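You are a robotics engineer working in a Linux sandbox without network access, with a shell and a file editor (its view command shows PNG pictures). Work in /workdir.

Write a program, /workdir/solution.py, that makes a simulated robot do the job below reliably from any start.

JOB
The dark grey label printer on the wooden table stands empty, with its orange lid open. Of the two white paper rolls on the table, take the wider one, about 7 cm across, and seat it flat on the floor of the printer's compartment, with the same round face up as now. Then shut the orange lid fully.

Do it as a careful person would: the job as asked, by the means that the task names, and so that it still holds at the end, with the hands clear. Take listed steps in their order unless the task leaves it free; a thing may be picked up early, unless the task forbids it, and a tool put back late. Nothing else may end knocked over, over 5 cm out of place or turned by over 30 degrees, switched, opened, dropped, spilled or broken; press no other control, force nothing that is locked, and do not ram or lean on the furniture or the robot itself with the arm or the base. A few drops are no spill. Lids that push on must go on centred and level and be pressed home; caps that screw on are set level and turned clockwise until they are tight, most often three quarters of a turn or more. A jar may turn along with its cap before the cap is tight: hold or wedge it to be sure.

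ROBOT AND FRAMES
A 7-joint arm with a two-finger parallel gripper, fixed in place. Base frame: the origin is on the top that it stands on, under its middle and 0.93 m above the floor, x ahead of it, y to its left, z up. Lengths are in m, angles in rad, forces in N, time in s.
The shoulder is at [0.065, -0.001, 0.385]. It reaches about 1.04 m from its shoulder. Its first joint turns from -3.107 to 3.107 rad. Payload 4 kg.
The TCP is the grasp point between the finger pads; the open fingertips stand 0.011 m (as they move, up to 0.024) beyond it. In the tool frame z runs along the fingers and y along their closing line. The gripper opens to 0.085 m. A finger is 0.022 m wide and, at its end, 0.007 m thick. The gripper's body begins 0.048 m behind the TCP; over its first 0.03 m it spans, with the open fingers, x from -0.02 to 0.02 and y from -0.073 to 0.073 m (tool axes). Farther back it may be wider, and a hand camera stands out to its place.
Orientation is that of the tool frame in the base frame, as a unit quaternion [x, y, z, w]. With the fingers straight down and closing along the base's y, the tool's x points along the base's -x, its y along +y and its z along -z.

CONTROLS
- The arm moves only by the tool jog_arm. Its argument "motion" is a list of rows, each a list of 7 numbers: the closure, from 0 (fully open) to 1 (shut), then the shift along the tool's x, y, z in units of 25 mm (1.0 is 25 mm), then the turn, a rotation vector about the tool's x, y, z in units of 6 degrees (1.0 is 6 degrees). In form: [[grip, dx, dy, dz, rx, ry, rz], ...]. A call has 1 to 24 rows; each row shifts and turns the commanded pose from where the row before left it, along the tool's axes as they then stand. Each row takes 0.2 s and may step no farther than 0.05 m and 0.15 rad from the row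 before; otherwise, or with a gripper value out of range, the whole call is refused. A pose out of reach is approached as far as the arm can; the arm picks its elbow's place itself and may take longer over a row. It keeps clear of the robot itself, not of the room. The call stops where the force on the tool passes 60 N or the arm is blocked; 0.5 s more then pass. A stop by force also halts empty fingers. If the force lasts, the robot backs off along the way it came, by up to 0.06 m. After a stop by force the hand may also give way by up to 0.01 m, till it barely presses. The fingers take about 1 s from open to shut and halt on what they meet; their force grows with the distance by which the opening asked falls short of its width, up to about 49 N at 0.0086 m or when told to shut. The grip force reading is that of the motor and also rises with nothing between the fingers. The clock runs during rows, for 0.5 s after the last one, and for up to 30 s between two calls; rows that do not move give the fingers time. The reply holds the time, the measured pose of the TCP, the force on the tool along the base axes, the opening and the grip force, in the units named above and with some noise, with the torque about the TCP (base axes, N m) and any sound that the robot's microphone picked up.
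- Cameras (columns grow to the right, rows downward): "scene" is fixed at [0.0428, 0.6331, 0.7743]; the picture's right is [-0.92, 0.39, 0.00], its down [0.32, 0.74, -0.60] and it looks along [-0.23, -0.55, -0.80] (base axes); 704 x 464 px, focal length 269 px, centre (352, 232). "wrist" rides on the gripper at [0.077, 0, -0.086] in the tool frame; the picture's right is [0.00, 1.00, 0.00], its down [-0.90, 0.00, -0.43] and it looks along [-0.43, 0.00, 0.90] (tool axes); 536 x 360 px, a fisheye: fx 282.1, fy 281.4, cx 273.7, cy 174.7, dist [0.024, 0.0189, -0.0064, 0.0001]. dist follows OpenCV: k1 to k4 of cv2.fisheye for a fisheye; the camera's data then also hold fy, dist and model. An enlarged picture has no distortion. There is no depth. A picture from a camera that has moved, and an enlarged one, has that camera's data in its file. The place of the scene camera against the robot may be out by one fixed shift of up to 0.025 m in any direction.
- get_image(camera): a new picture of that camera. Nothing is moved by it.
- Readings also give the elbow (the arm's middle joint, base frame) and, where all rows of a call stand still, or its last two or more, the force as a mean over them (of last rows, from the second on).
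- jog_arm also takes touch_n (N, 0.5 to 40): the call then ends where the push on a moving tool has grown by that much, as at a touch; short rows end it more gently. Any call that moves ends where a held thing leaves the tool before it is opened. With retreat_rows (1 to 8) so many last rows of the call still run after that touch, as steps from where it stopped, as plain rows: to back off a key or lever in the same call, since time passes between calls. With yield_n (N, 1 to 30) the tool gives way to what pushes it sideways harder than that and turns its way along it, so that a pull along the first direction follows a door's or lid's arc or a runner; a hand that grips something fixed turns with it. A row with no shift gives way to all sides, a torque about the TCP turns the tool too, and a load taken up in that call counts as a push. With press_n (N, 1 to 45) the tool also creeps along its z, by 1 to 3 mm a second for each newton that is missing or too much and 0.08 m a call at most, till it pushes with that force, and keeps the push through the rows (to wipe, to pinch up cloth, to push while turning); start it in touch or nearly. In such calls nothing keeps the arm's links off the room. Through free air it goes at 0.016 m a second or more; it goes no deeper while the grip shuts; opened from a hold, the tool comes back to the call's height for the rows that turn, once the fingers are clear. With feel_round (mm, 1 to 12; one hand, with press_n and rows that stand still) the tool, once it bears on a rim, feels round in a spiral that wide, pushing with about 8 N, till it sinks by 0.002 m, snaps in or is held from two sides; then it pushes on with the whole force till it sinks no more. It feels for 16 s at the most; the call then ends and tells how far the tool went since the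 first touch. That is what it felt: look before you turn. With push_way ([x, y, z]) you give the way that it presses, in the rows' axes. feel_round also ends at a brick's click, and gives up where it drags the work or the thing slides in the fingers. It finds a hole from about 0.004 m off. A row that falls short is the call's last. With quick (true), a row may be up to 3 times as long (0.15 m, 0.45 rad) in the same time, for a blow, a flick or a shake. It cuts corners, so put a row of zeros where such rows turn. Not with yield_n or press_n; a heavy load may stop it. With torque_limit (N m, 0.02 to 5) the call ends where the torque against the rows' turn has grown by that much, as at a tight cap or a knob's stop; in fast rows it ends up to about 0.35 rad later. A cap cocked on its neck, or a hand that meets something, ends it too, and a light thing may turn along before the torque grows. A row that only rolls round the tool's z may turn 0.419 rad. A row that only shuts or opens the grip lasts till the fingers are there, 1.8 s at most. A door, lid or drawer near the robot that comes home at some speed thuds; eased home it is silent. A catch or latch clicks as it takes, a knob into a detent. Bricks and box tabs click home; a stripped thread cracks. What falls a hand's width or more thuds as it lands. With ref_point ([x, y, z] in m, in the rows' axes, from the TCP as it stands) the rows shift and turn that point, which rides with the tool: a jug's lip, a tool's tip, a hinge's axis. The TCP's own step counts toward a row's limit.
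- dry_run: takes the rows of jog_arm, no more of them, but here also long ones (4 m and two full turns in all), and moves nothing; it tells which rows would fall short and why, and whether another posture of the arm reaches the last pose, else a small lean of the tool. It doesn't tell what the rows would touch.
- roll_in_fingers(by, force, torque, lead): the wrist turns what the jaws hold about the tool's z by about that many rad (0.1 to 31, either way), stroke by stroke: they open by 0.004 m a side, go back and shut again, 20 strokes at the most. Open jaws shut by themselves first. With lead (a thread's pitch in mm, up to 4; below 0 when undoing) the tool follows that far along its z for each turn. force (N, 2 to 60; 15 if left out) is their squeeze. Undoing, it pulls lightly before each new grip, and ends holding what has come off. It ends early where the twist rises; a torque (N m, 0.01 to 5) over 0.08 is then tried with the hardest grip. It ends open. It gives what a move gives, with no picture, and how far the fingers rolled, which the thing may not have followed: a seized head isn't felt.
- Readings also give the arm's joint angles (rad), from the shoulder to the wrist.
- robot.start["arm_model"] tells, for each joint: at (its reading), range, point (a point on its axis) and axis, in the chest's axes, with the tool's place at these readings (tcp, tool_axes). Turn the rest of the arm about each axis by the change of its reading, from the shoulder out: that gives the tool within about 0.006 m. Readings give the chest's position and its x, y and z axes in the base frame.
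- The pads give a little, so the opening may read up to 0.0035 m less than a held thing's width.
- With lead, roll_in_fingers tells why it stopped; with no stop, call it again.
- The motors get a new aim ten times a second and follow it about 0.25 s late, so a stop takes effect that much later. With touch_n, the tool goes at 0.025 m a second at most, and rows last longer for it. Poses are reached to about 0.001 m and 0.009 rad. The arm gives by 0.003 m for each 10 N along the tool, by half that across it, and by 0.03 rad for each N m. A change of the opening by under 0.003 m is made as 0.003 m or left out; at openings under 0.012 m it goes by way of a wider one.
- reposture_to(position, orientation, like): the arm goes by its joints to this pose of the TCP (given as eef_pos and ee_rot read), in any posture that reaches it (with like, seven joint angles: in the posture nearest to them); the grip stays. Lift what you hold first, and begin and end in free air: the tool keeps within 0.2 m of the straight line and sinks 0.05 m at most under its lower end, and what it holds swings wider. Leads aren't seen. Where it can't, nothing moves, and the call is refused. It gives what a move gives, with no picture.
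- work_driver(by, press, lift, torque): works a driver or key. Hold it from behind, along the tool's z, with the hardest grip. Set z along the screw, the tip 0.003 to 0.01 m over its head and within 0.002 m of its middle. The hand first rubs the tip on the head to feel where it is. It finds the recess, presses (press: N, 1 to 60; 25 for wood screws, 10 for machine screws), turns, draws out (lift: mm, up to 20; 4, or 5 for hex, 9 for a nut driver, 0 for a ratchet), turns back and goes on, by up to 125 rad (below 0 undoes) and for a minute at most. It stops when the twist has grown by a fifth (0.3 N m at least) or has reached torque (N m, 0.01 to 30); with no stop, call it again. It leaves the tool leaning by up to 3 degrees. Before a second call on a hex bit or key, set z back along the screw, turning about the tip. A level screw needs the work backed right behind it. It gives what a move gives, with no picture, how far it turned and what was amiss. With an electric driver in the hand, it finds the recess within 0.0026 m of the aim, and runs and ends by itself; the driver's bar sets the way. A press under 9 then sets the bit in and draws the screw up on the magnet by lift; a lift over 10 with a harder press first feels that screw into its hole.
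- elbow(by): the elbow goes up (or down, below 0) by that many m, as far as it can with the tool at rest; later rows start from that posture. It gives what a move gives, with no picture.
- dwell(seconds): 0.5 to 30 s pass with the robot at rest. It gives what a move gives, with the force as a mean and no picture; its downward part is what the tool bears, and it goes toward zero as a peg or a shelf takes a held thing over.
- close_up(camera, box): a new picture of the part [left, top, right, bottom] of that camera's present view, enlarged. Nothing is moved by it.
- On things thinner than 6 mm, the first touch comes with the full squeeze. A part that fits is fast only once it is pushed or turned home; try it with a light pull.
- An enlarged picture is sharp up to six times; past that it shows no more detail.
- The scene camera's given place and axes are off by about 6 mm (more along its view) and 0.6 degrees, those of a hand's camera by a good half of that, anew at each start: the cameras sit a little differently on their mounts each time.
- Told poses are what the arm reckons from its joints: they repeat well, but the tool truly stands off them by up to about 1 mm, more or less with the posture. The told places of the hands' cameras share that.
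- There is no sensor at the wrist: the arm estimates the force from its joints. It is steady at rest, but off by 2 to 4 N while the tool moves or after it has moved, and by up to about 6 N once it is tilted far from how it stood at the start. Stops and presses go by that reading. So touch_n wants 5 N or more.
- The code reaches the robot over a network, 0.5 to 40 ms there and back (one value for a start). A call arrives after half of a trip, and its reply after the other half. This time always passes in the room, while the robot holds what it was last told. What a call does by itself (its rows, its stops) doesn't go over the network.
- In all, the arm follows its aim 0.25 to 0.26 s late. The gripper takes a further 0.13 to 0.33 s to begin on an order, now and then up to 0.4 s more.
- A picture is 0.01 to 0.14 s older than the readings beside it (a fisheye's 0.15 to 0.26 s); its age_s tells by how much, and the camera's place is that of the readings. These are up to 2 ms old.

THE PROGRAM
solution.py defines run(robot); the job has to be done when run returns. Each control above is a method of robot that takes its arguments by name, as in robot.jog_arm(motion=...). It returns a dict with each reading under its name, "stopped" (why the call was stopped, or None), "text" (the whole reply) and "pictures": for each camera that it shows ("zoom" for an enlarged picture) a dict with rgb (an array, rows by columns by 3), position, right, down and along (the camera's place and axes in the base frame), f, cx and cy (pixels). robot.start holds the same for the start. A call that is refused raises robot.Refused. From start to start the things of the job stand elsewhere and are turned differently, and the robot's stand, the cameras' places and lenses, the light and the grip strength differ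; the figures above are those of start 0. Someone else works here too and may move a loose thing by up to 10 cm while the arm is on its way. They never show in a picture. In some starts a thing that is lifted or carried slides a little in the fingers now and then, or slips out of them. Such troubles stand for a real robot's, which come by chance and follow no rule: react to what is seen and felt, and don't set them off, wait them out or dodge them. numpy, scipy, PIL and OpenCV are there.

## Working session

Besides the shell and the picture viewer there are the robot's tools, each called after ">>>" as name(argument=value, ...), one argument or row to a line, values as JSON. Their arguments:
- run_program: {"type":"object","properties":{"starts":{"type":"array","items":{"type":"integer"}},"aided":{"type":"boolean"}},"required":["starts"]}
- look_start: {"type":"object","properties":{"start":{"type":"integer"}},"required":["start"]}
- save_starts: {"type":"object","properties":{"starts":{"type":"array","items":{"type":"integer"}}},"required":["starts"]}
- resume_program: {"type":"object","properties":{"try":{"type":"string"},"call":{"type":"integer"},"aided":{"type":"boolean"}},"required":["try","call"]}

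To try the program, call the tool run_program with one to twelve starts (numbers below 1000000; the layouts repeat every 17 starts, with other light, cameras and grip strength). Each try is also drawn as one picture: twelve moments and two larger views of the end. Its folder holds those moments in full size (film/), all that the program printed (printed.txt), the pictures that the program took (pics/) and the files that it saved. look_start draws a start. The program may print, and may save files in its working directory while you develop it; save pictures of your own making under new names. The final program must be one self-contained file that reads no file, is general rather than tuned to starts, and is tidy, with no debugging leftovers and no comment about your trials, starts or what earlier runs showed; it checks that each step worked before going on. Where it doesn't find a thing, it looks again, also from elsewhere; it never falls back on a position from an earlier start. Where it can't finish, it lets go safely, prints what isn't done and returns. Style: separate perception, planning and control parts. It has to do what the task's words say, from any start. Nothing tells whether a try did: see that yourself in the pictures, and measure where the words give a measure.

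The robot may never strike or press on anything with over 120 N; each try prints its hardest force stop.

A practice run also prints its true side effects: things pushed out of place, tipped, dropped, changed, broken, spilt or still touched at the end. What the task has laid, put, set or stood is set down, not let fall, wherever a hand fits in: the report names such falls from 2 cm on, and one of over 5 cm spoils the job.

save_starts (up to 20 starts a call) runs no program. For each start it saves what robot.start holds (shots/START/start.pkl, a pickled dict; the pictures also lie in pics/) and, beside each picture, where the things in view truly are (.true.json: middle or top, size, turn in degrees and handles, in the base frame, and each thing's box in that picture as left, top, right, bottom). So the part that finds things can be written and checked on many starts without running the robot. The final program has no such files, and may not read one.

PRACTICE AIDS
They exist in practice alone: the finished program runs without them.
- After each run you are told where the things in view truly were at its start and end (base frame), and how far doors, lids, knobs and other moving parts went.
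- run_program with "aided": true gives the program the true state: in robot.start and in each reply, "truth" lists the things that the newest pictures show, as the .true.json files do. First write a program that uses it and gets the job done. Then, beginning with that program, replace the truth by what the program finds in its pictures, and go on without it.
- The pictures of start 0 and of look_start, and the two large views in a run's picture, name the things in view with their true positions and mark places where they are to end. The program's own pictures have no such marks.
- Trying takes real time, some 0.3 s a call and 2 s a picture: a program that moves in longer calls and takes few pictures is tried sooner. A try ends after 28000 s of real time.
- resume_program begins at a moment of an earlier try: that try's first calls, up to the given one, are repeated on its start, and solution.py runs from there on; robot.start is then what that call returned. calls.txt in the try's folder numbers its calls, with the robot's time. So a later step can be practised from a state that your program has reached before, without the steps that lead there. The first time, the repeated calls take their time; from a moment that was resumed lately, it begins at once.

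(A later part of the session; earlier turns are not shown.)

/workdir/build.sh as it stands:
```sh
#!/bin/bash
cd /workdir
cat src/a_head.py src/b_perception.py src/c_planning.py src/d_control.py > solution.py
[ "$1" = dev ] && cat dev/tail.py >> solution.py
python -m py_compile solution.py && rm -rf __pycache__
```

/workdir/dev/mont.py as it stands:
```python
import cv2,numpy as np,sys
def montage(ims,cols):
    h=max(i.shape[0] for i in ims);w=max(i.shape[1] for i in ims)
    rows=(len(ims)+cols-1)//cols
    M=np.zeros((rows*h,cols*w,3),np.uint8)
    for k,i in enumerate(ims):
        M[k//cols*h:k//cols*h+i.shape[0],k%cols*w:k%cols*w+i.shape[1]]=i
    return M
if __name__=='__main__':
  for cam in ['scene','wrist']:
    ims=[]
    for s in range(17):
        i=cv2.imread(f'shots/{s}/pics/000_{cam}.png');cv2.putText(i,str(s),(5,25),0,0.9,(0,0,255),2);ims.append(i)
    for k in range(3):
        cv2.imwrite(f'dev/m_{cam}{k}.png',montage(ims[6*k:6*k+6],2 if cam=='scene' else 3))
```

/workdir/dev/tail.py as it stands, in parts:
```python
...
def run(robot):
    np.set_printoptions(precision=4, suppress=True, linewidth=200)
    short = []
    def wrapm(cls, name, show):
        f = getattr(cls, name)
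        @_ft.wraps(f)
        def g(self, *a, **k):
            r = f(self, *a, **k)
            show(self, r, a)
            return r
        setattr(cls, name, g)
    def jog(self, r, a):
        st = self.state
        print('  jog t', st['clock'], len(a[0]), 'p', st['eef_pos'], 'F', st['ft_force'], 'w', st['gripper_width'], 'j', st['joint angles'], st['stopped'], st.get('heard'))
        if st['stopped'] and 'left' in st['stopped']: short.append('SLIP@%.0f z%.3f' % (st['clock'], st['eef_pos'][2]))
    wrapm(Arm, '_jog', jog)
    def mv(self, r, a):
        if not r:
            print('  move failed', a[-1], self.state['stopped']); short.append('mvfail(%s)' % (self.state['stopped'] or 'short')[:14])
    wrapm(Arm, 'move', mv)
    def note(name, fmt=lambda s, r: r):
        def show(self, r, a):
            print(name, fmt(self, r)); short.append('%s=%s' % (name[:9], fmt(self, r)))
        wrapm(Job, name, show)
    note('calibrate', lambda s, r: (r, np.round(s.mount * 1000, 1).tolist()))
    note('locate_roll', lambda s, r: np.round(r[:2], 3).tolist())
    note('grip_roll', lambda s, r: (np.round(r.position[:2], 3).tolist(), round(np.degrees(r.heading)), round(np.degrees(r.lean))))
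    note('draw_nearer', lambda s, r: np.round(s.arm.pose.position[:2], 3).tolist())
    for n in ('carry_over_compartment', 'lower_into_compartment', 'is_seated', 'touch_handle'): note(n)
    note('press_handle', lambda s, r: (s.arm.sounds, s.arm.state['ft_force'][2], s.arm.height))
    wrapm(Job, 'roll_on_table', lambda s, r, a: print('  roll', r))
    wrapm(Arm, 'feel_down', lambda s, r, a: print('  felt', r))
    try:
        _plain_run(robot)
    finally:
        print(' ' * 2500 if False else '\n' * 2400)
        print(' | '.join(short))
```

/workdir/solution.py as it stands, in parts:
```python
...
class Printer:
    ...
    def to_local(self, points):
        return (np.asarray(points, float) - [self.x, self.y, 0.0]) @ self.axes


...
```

View /workdir/runs/010_start211/film.png

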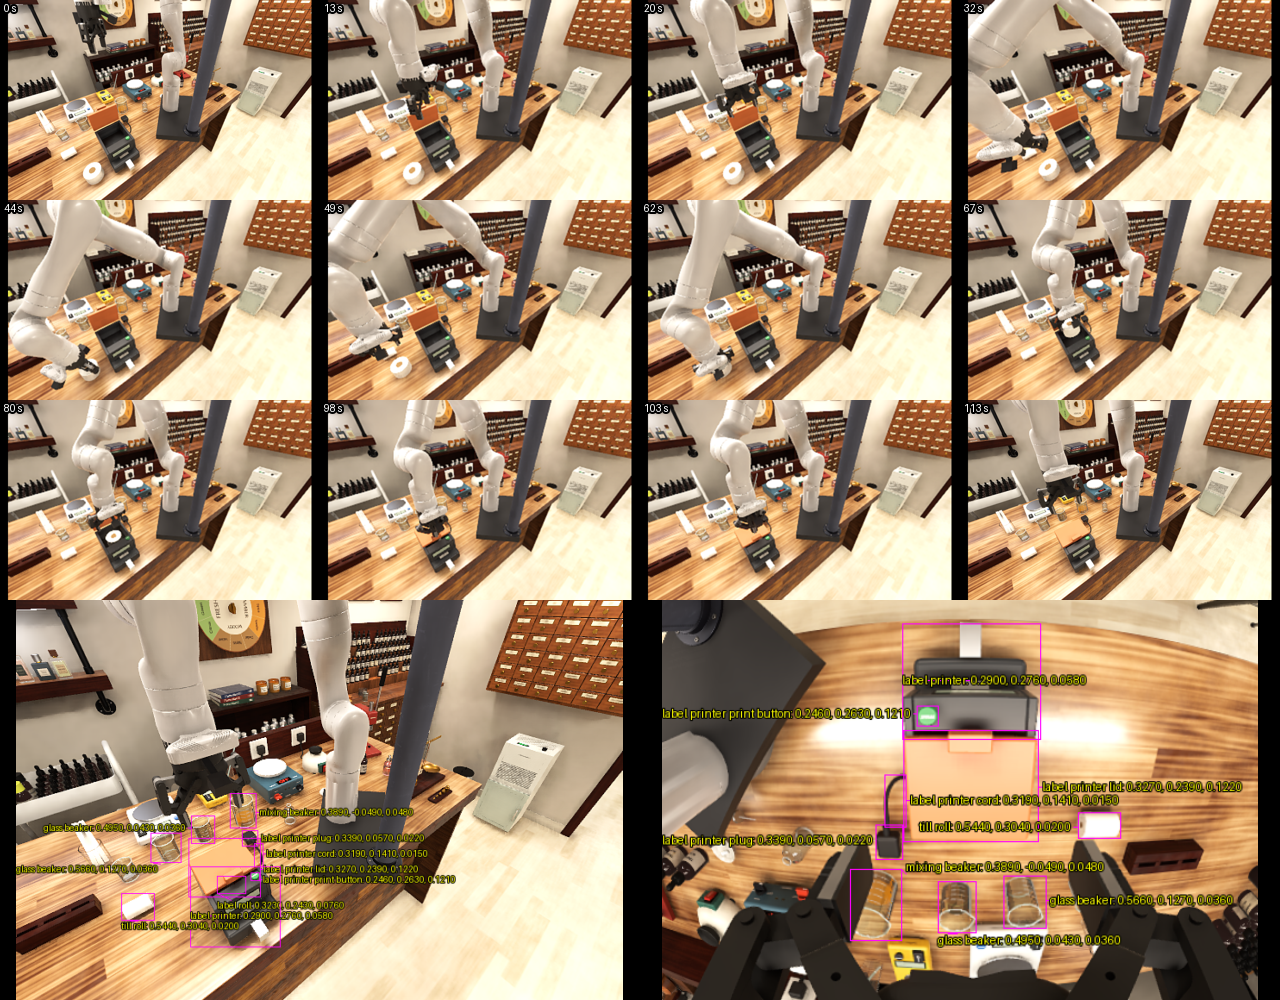

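```bash
cd /workdir && grep -v '^$' runs/010_start211/printed.txt | cut -c1-260; ls runs/010_start211 runs/010_start211/pics | head -60
```

```text
  jog t 1.2 1 p [0.3637, 0.0935, 0.4703] F [-0.4, 0.0, 0.0] w 0.0851 j [-0.956, 0.243, -1.525, 1.614, 0.241, 1.52, 2.562] None None
  jog t 6.9 3 p [0.4798, -0.0002, 0.4502] F [-0.2, 2.3, -0.7] w 0.0851 j [-0.017, 0.26, -0.017, 1.412, 0.003, 1.471, 1.569] None None
  jog t 9.7 11 p [0.4157, 0.2402, 0.4498] F [-0.2, 0.4, -0.3] w 0.0851 j [0.389, 0.295, -0.284, 1.381, 0.084, 1.477, 1.421] None None
  jog t 12.8 13 p [0.3143, 0.2614, 0.2902] F [0.4, 1.1, -0.1] w 0.0851 j [0.387, 0.323, -0.522, 1.932, 0.199, 0.935, 2.278] None None
  jog t 17.0 18 p [0.3147, 0.261, 0.29] F [0.7, 0.3, -0.7] w 0.0851 j [0.654, 0.284, -0.175, 1.941, 0.061, 0.923, 0.677] None None
  jog t 19.6 10 p [0.3146, 0.2612, 0.2889] F [0.5, 1.0, 0.8] w 0.0851 j [0.541, 0.298, -0.326, 1.937, 0.127, 0.925, 1.478] None None
calibrate (True, [-2.7, 0.6, -5.9, -3.4, -0.9, -0.3])
  roll [0.37   0.3874 0.052 ]
locate_roll [0.37, 0.387]
  jog t 22.6 11 p [0.3703, 0.3866, 0.169] F [1.0, 0.1, -0.4] w 0.0851 j [0.946, 0.822, -0.023, 1.436, 0.138, 1.07, 0.445] None None
  roll [0.3701 0.3869 0.052 ]
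  jog t 24.1 5 p [0.3705, 0.3859, 0.0895] F [0.0, 1.0, -0.3] w 0.0851 j [0.946, 0.955, -0.017, 1.468, 0.154, 0.909, 0.421] None None
  roll [0.3696 0.3869 0.052 ]
  jog t 26.7 8 p [0.3698, 0.3862, 0.0481] F [1.4, 0.4, 0.3] w 0.0851 j [0.949, 1.03, -0.014, 1.464, 0.161, 0.836, 0.408] None None
  jog t 28.0 1 p [0.3699, 0.3863, 0.0485] F [1.7, -0.4, 1.2] w 0.0714 j [0.951, 1.03, -0.014, 1.464, 0.161, 0.836, 0.407] None None
grip_roll ([0.37, 0.387], 85, 12)
  jog t 30.5 10 p [0.3705, 0.386, 0.1905] F [1.2, 1.2, -1.2] w 0.0714 j [0.944, 0.789, -0.023, 1.424, 0.134, 1.115, 0.454] None None
  jog t 31.9 19 p [0.4019, 0.3835, 0.1906] F [0.4, -1.0, -0.7] w 0.0623 j [0.888, 0.792, -0.096, 1.424, 0.271, 1.073, 0.777] stopped in row 4: the held thing left the tool; the commanded pose is now the measured one thud
  move failed Pose(position=array([0.3215, 0.2434, 0.19  ]), heading=np.float64(2.358322812056999), lean=np.float64(0.20943951023931956)) stopped in row 4: the held thing left the tool; the commanded pose is now the measured one
carry_over_compartment False
  jog t 33.2 1 p [0.4017, 0.3835, 0.1905] F [0.5, -0.9, -0.6] w 0.0851 j [0.888, 0.792, -0.096, 1.424, 0.269, 1.073, 0.777] None None
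  jog t 35.5 9 p [0.3096, 0.2554, 0.2899] F [0.2, 1.6, 0.2] w 0.0851 j [0.501, 0.284, -0.365, 1.96, 0.127, 0.918, 1.426] None None
is_seated False
  roll [0.3954 0.3754 0.052 ]
locate_roll [0.395, 0.375]
  jog t 38.7 12 p [0.3955, 0.3753, 0.1694] F [0.8, 1.4, -0.8] w 0.0851 j [0.888, 0.843, -0.005, 1.389, 0.099, 1.107, 0.37] None None
  roll [0.3954 0.3752 0.052 ]
  jog t 40.2 5 p [0.3953, 0.3755, 0.0898] F [0.7, 1.2, -0.1] w 0.0851 j [0.888, 0.972, -0.005, 1.417, 0.11, 0.948, 0.353] None None
  roll [0.3954 0.375  0.052 ]
  jog t 42.8 8 p [0.3953, 0.3749, 0.0475] F [1.5, 1.3, 1.4] w 0.0851 j [0.888, 1.047, -0.003, 1.415, 0.115, 0.874, 0.342] None None
  jog t 44.2 1 p [0.3955, 0.375, 0.048] F [2.2, 0.7, 1.4] w 0.0714 j [0.888, 1.047, -0.002, 1.415, 0.112, 0.876, 0.337] None None
grip_roll ([0.395, 0.375], 75, 12)
  jog t 46.7 10 p [0.3948, 0.3754, 0.1899] F [0.7, 2.6, -1.8] w 0.0714 j [0.878, 0.813, -0.024, 1.374, 0.11, 1.152, 0.356] None None
  jog t 49.2 21 p [0.4333, 0.3735, 0.1903] F [1.9, 1.1, -1.6] w 0.0623 j [0.787, 0.77, -0.202, 1.494, 0.429, 0.967, 1.161] stopped in row 11: the held thing left the tool; the commanded pose is now the measured one thud
  move failed Pose(position=array([0.3216, 0.2434, 0.19  ]), heading=np.float64(2.3584659644732273), lean=np.float64(0.20943951023931956)) stopped in row 11: the held thing left the tool; the commanded pose is now the measured one
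carry_over_compartment False
  jog t 50.5 1 p [0.4334, 0.3736, 0.1904] F [1.6, 1.4, -1.8] w 0.0851 j [0.787, 0.77, -0.202, 1.494, 0.429, 0.967, 1.161] None None
  jog t 52.8 9 p [0.3094, 0.2556, 0.2904] F [-0.8, 1.3, 1.4] w 0.0851 j [0.469, 0.29, -0.405, 1.957, 0.143, 0.922, 1.415] None None
is_seated False
  roll [0.4381 0.3689 0.052 ]
locate_roll [0.438, 0.369]
  jog t 55.5 9 p [0.4382, 0.3695, 0.1698] F [0.3, -0.4, -0.4] w 0.0851 j [0.764, 0.801, -0.216, 1.51, 0.456, 0.923, 1.145] None None
  roll [0.4388 0.3675 0.052 ]
  jog t 57.0 5 p [0.4392, 0.3682, 0.0898] F [0.3, 0.9, -0.2] w 0.0851 j [0.805, 0.934, -0.145, 1.541, 0.487, 0.757, 1.091] None None
  roll [0.4388 0.3673 0.052 ]
  jog t 59.6 8 p [0.4392, 0.3674, 0.0473] F [0.0, 1.6, 1.3] w 0.0851 j [0.819, 1.012, -0.12, 1.539, 0.511, 0.681, 1.058] None None
  jog t 61.6 1 p [0.4392, 0.3675, 0.0476] F [0.9, 1.5, 1.3] w 0.0707 j [0.819, 1.011, -0.12, 1.541, 0.511, 0.681, 1.056] None None
grip_roll ([0.439, 0.367], 135, 12)
  jog t 64.2 10 p [0.4389, 0.3672, 0.1901] F [0.8, 0.6, -1.5] w 0.0707 j [0.764, 0.768, -0.215, 1.499, 0.44, 0.963, 1.166] None None
  jog t 67.0 12 p [0.3218, 0.2435, 0.1899] F [0.9, 2.3, -2.8] w 0.0703 j [0.775, 0.49, -0.202, 2.096, 0.506, 0.663, 0.983] None None
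carry_over_compartment True
  jog t 70.8 16 p [0.3214, 0.2435, 0.1225] F [1.8, 0.0, -2.0] w 0.0703 j [0.874, 0.649, -0.072, 2.145, 0.609, 0.454, 0.859] None None
  jog t 73.7 15 p [0.3219, 0.2435, 0.1034] F [1.5, 0.2, -0.3] w 0.0703 j [0.901, 0.7, -0.035, 2.15, 0.641, 0.396, 0.822] stopped in row 12: the force on the tool changed by as much as was asked; the commanded pose now lies on the row's line, as far along as th
  jog t 74.8 5 p [0.3219, 0.2435, 0.1034] F [0.3, 0.2, 1.3] w 0.0703 j [0.901, 0.7, -0.035, 2.149, 0.641, 0.396, 0.822] stopped in row 3: the force on the tool changed by as much as was asked; the commanded pose now lies on the row's line, as far along as the 
  felt 0.1034
  jog t 75.9 1 p [0.3219, 0.2435, 0.1034] F [0.5, 0.8, 1.1] w 0.0787 j [0.901, 0.7, -0.037, 2.149, 0.641, 0.396, 0.822] None None
  jog t 78.6 11 p [0.3218, 0.2434, 0.1905] F [1.3, 0.0, -0.7] w 0.0787 j [0.778, 0.489, -0.197, 2.094, 0.501, 0.665, 0.99] None None
lower_into_compartment True
  jog t 79.7 1 p [0.3218, 0.2434, 0.1905] F [1.4, 0.0, -0.9] w 0.0851 j [0.778, 0.489, -0.197, 2.094, 0.501, 0.665, 0.99] None None
  jog t 81.4 6 p [0.3094, 0.256, 0.2905] F [-0.3, 0.4, 0.3] w 0.0851 j [0.469, 0.291, -0.407, 1.955, 0.143, 0.925, 1.415] None None
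is_seated True
  jog t 82.8 1 p [0.3093, 0.256, 0.2904] F [-0.4, 0.4, 0.4] w 0.0726 j [0.469, 0.291, -0.407, 1.955, 0.143, 0.925, 1.415] None None
  jog t 84.7 7 p [0.4061, 0.1606, 0.2896] F [0.5, 0.5, 0.3] w 0.0726 j [0.168, 0.335, -0.34, 1.885, 0.136, 0.944, 1.792] None None
  jog t 90.0 24 p [0.3065, 0.2579, 0.1602] F [1.3, 2.3, 0.7] w 0.0726 j [0.623, 0.546, -0.244, 2.126, 0.267, 0.499, 1.293] None None
  jog t 90.7 1 p [0.3053, 0.2589, 0.1525] F [1.5, 1.3, 1.2] w 0.0726 j [0.635, 0.565, -0.234, 2.131, 0.276, 0.475, 1.279] None None
  jog t 92.2 5 p [0.288, 0.2768, 0.2002] F [-0.1, 1.4, -1.6] w 0.0726 j [0.656, 0.459, -0.295, 2.082, 0.222, 0.63, 1.26] None None
  jog t 93.9 1 p [0.2879, 0.2767, 0.1999] F [-0.2, 1.5, -1.5] w 0.0 j [0.656, 0.459, -0.295, 2.082, 0.222, 0.63, 1.26] None None
  jog t 97.8 21 p [0.2879, 0.2772, 0.1738] F [0.2, 1.7, 2.2] w 0.0 j [0.681, 0.518, -0.269, 2.108, 0.257, 0.546, 1.227] stopped in row 17: the force on the tool changed by as much as was asked; the commanded pose now lies on the row's line, as far along as the
  felt 0.1738
touch_handle 0.1738
  jog t 98.5 1 p [0.2879, 0.2772, 0.1735] F [-0.4, 1.5, 3.8] w 0.0 j [0.679, 0.518, -0.269, 2.108, 0.257, 0.545, 1.229] None None
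  jog t 99.2 1 p [0.2877, 0.2774, 0.1728] F [-0.9, -0.6, 6.7] w 0.0 j [0.679, 0.52, -0.269, 2.11, 0.257, 0.543, 1.227] None None
  jog t 99.9 1 p [0.2874, 0.2775, 0.1716] F [-0.4, -0.8, 7.1] w 0.0 j [0.681, 0.524, -0.267, 2.11, 0.258, 0.539, 1.225] None None
  jog t 100.6 1 p [0.2872, 0.2778, 0.1706] F [-1.1, 0.9, 7.7] w 0.0 j [0.681, 0.525, -0.267, 2.114, 0.26, 0.531, 1.225] None None
  jog t 101.3 1 p [0.2872, 0.2779, 0.1692] F [-2.2, 0.1, 8.3] w 0.0 j [0.682, 0.529, -0.267, 2.112, 0.26, 0.531, 1.225] None click
  jog t 102.0 1 p [0.2871, 0.278, 0.1686] F [-1.8, -1.4, 10.1] w 0.0 j [0.686, 0.531, -0.265, 2.114, 0.262, 0.531, 1.222] None None
press_handle ('click', 10.1, 0.1686)
  jog t 103.3 4 p [0.2881, 0.2764, 0.1996] F [0.8, 0.7, -2.1] w 0.0 j [0.648, 0.461, -0.305, 2.084, 0.229, 0.63, 1.253] None None
  jog t 104.0 1 p [0.288, 0.2763, 0.1995] F [0.8, 0.8, -2.0] w 0.0 j [0.648, 0.461, -0.305, 2.084, 0.229, 0.63, 1.253] None None
  jog t 108.2 21 p [0.2884, 0.277, 0.1689] F [0.9, 1.3, 0.7] w 0.0 j [0.677, 0.531, -0.272, 2.11, 0.271, 0.534, 1.215] stopped in row 19: the force on the tool changed by as much as was asked; the commanded pose now lies on the row's line, as far along as the 
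  felt 0.1689
touch_handle 0.1689
Done: the roll is seated and the lid is shut.
  jog t 110.8 10 p [0.2879, 0.276, 0.32] F [0.9, 0.7, -0.3] w 0.0 j [0.552, 0.246, -0.4, 1.897, 0.112, 1.021, 1.365] None None
  jog t 112.7 1 p [0.2879, 0.276, 0.3197] F [1.0, 0.5, -0.7] w 0.0851 j [0.552, 0.248, -0.4, 1.897, 0.112, 1.021, 1.365] None None
calibrate=(True, [-2.7, 0.6, -5.9, -3.4, -0.9, -0.3]) | locate_ro=[0.37, 0.387] | grip_roll=([0.37, 0.387], 85, 12) | SLIP@32 z0.191 | mvfail(stopped in row) | carry_ove=False | is_seated=False | locate_ro=[0.395, 0.375] | grip_roll=([0.395, 0.375], 75, 12) | 
runs/010_start211:
calls.txt
film
film.png
pics
printed.txt
solution.py

runs/010_start211/pics:
000_scene.json
000_scene.png
000_wrist.json
000_wrist.png
004_wrist.json
004_wrist.png
006_wrist.json
006_wrist.png
008_wrist.json
008_wrist.png
011_wrist.json
011_wrist.png
013_wrist.json
013_wrist.png
016_wrist.json
016_wrist.png
017_wrist.json
017_wrist.png
019_wrist.json
019_wrist.png
021_wrist.json
021_wrist.png
024_wrist.json
024_wrist.png
031_wrist.json
031_wrist.png
032_wrist.json
032_wrist.png
035_wrist.json
035_wrist.png
037_wrist.json
037_wrist.png
039_wrist.json
039_wrist.png
047_wrist.json
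047_wrist.png
048_wrist.json
048_wrist.png
051_wrist.json
051_wrist.png
053_wrist.json
053_wrist.png
055_wrist.json
055_wrist.png
061_wrist.json
061_wrist.png
071_wrist.json
071_wrist.png
```

```bash
cd /workdir && python - <<'E'
import sys,cv2;sys.path.insert(0,'dev')
from mont import montage
cv2.imwrite('dev/a.png',montage([cv2.imread(f'runs/010_start211/pics/{k:03d}_wrist.png') for k in (55,61,71)]+[cv2.imread(f) for f in sorted(__import__('glob').glob('runs/010_start204/pics/*wrist.png'))[-3:]],3))
E
for s in 204 209 212; do grep -E "felt|stopped" runs/010_start$s/printed.txt | cut -c1-170; done
```

```text
  jog t 45.4 15 p [0.3601, 0.2782, 0.0989] F [1.0, -1.2, 1.7] w 0.0708 j [0.967, 0.754, 0.094, 1.988, 0.339, 0.445, 1.15] stopped in row 15: the force on the tool changed
  felt 0.0989
  jog t 68.7 21 p [0.3268, 0.3111, 0.1738] F [0.1, 0.1, 2.5] w 0.0 j [0.806, 0.572, -0.072, 1.948, 0.066, 0.623, 1.424] stopped in row 17: the force on the tool changed b
  felt 0.1738
  jog t 79.4 21 p [0.3264, 0.3101, 0.1689] F [0.4, -0.4, 2.2] w 0.0 j [0.798, 0.583, -0.084, 1.955, 0.08, 0.609, 1.412] stopped in row 19: the force on the tool changed b
  felt 0.1689
  jog t 35.4 9 p [0.5752, 0.4998, 0.0492] F [-1.0, -1.2, 0.4] w 0.0707 j [0.815, 1.196, 0.3, 1.098, -0.763, 0.7, 1.112] stopped in row 9: the force on the tool changed by
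  felt 0.0492
  jog t 50.8 10 p [0.5752, 0.5011, 0.1782] F [0.0, 0.5, -0.4] w 0.0625 j [0.963, 1.154, 0.391, 0.686, -0.178, 1.232, 2.112] stopped in row 8: the held thing left the tool
  move failed Pose(position=array([0.576 , 0.5015, 0.19  ]), heading=np.float64(2.872797134988452), lean=np.float64(0.20943951023931953)) stopped in row 8: the held thing
  jog t 79.1 15 p [0.3228, 0.2441, 0.0977] F [-0.9, 0.5, 0.0] w 0.0722 j [1.227, 0.745, 0.426, 2.161, -0.255, 0.316, 1.689] stopped in row 15: the force on the tool chang
  felt 0.0977
  jog t 102.9 21 p [0.2903, 0.2779, 0.174] F [-0.8, 0.5, 3.3] w 0.0 j [1.22, 0.525, 0.468, 2.121, -0.421, 0.586, 1.902] stopped in row 17: the force on the tool changed b
  felt 0.174
  jog t 114.3 21 p [0.2897, 0.2762, 0.1689] F [-0.5, 0.2, -0.7] w 0.0 j [1.211, 0.534, 0.457, 2.133, -0.435, 0.564, 1.915] stopped in row 19: the force on the tool change
  felt 0.1689
calibrate=(True, [1.2, 1.4, -9.9, 7.9, 1.4, 0.5]) | locate_ro=[0.619, 0.542] | grip_roll=([0.618, 0.542], 75, -20) | draw_near=[0.575, 0.5] | locate_ro=[0.575, 0.502] | g
  jog t 41.3 9 p [0.4931, 0.5797, 0.048] F [0.7, 0.5, -0.4] w 0.072 j [0.775, 1.15, -0.103, 1.307, -0.62, 0.271, 1.077] stopped in row 9: the force on the tool changed by
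  felt 0.048
  jog t 70.1 15 p [0.3596, 0.2779, 0.0977] F [-0.8, -1.8, -0.3] w 0.0715 j [1.11, 0.77, 0.3, 1.997, -0.002, 0.419, 1.468] stopped in row 14: the force on the tool changed
  felt 0.0977
  jog t 93.3 21 p [0.3268, 0.3106, 0.1741] F [-0.5, 0.5, 2.0] w 0.0 j [1.03, 0.574, 0.241, 1.957, -0.218, 0.639, 1.7] stopped in row 17: the force on the tool changed by 
  felt 0.1741
  jog t 104.7 21 p [0.3263, 0.3101, 0.1685] F [0.3, -0.7, -1.0] w 0.0 j [1.009, 0.579, 0.213, 1.97, -0.204, 0.607, 1.696] stopped in row 19: the force on the tool changed
  felt 0.1685
```

View /workdir/dev/a.png

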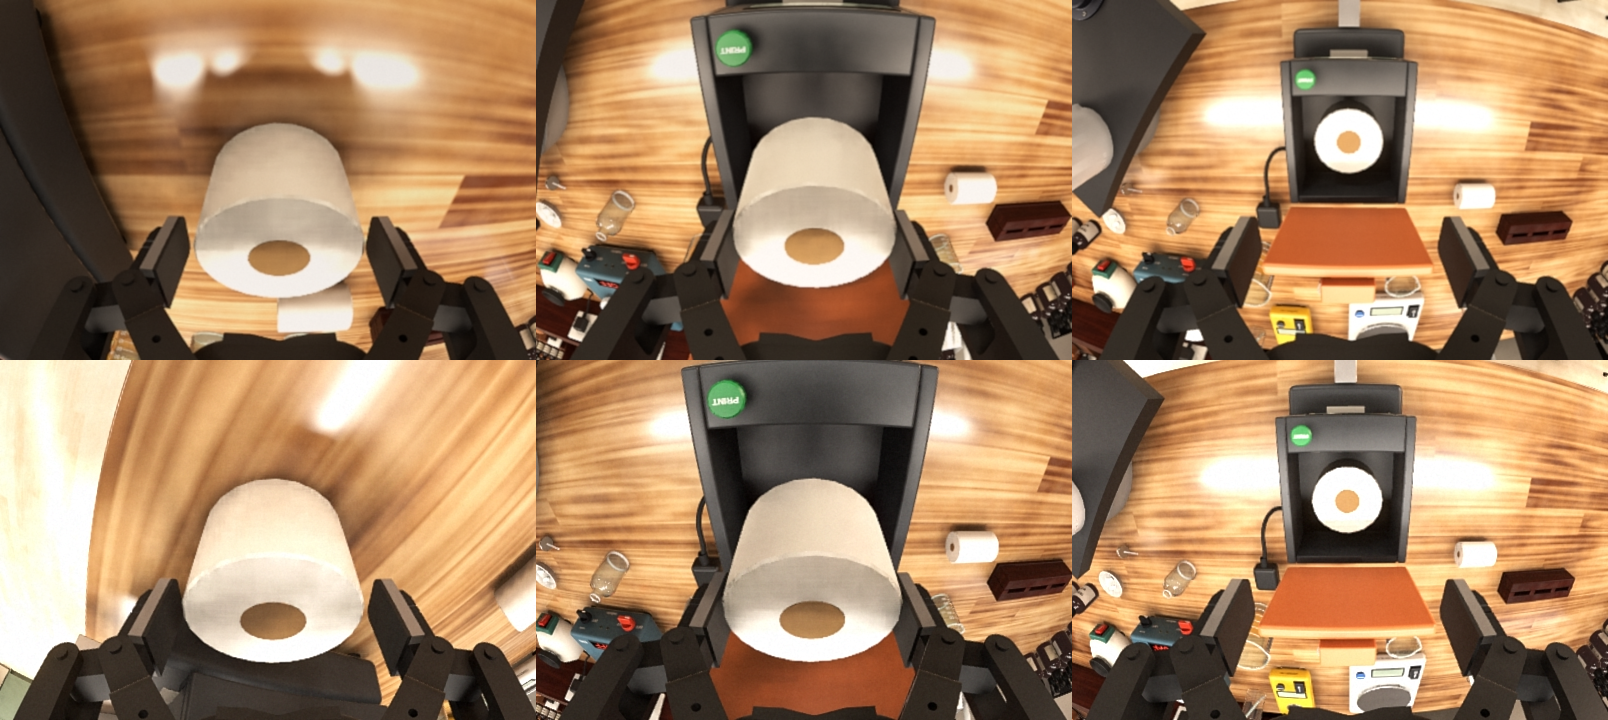

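```bash
cd /workdir && python - <<'E'
s=open('dev/tail.py').read()
s=s.replace("    short = []\n","    short = []\n    import builtins\n    logf = open('log.txt', 'w')\n    def print(*a): builtins.print(*a, file=logf, flush=True)\n")
s=s.replace("""        print(' ' * 2500 if False else '\\n' * 2400)
        print(' | '.join(short))""","""        builtins.print(' '.join(short).replace(' ', '').replace('True', 'T').replace('False', 'F').replace(')l', ') l'))""")
s=s.replace("short.append('%s=%s' % (name[:9], fmt(self, r)))","short.append('%s=%s;' % (name[:4], fmt(self, r)))")
s=s.replace("lambda s, r: (r, np.round(s.mount * 1000, 1).tolist()))","lambda s, r: (r, np.round(s.mount * 1000).astype(int).tolist()))")
s=s.replace("short.append('SLIP@%.0f z%.3f' % (st['clock'], st['eef_pos'][2]))","short.append('SLIP%s;' % np.round(JOB[0].printer.to_local(st['eef_pos']), 2).tolist())")
s=s.replace("    def jog(self, r, a):","    JOB = []\n    wrapm(Job, '__init__', lambda s, r, a: JOB.append(s))\n    def jog(self, r, a):")
s=s.replace("short.append('mvfail(%s)' % (self.state['stopped'] or 'short')[:14])","'left' in (self.state['stopped'] or '') or short.append('MVFAIL(%s,z%.3f);' % ((self.state['stopped'] or 'short')[:34], self.height))")
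s=s.replace("wrapm(Arm, 'feel_down', lambda s, r, a: print('  felt', r))","wrapm(Arm, 'feel_down', lambda s, r, a: (print('  felt', r), short.append('%.4f;' % r)))")
s=s.replace(", 'is_seated', 'touch_handle')",", 'is_seated')")
open('dev/tail.py','w').write(s)
E
./build.sh dev; tail -42 solution.py
```

```text
_plain_run = run
def run(robot):
    np.set_printoptions(precision=4, suppress=True, linewidth=200)
    short = []
    import builtins
    logf = open('log.txt', 'w')
    def print(*a): builtins.print(*a, file=logf, flush=True)
    def wrapm(cls, name, show):
        f = getattr(cls, name)
        @_ft.wraps(f)
        def g(self, *a, **k):
            r = f(self, *a, **k)
            show(self, r, a)
            return r
        setattr(cls, name, g)
    JOB = []
    wrapm(Job, '__init__', lambda s, r, a: JOB.append(s))
    def jog(self, r, a):
        st = self.state
        print('  jog t', st['clock'], len(a[0]), 'p', st['eef_pos'], 'F', st['ft_force'], 'w', st['gripper_width'], 'j', st['joint angles'], st['stopped'], st.get('heard'))
        if st['stopped'] and 'left' in st['stopped']: short.append('SLIP%s;' % np.round(JOB[0].printer.to_local(st['eef_pos']), 2).tolist())
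    wrapm(Arm, '_jog', jog)
    def mv(self, r, a):
        if not r:
            print('  move failed', a[-1], self.state['stopped']); 'left' in (self.state['stopped'] or '') or short.append('MVFAIL(%s,z%.3f);' % ((self.state['stopped'] or 'short')[:34], self.height))
    wrapm(Arm, 'move', mv)
    def note(name, fmt=lambda s, r: r):
        def show(self, r, a):
            print(name, fmt(self, r)); short.append('%s=%s;' % (name[:4], fmt(self, r)))
        wrapm(Job, name, show)
    note('calibrate', lambda s, r: (r, np.round(s.mount * 1000).astype(int).tolist()))
    note('locate_roll', lambda s, r: np.round(r[:2], 3).tolist())
    note('grip_roll', lambda s, r: (np.round(r.position[:2], 3).tolist(), round(np.degrees(r.heading)), round(np.degrees(r.lean))))
    note('draw_nearer', lambda s, r: np.round(s.arm.pose.position[:2], 3).tolist())
    for n in ('carry_over_compartment', 'lower_into_compartment', 'is_seated'): note(n)
    note('press_handle', lambda s, r: (s.arm.sounds, s.arm.state['ft_force'][2], s.arm.height))
    wrapm(Job, 'roll_on_table', lambda s, r, a: print('  roll', r))
    wrapm(Arm, 'feel_down', lambda s, r, a: (print('  felt', r), short.append('%.4f;' % r)))
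    try:
        _plain_run(robot)
    finally:
        builtins.print(' '.join(short).replace(' ', '').replace('True', 'T').replace('False', 'F').replace(')l', ') l'))
```

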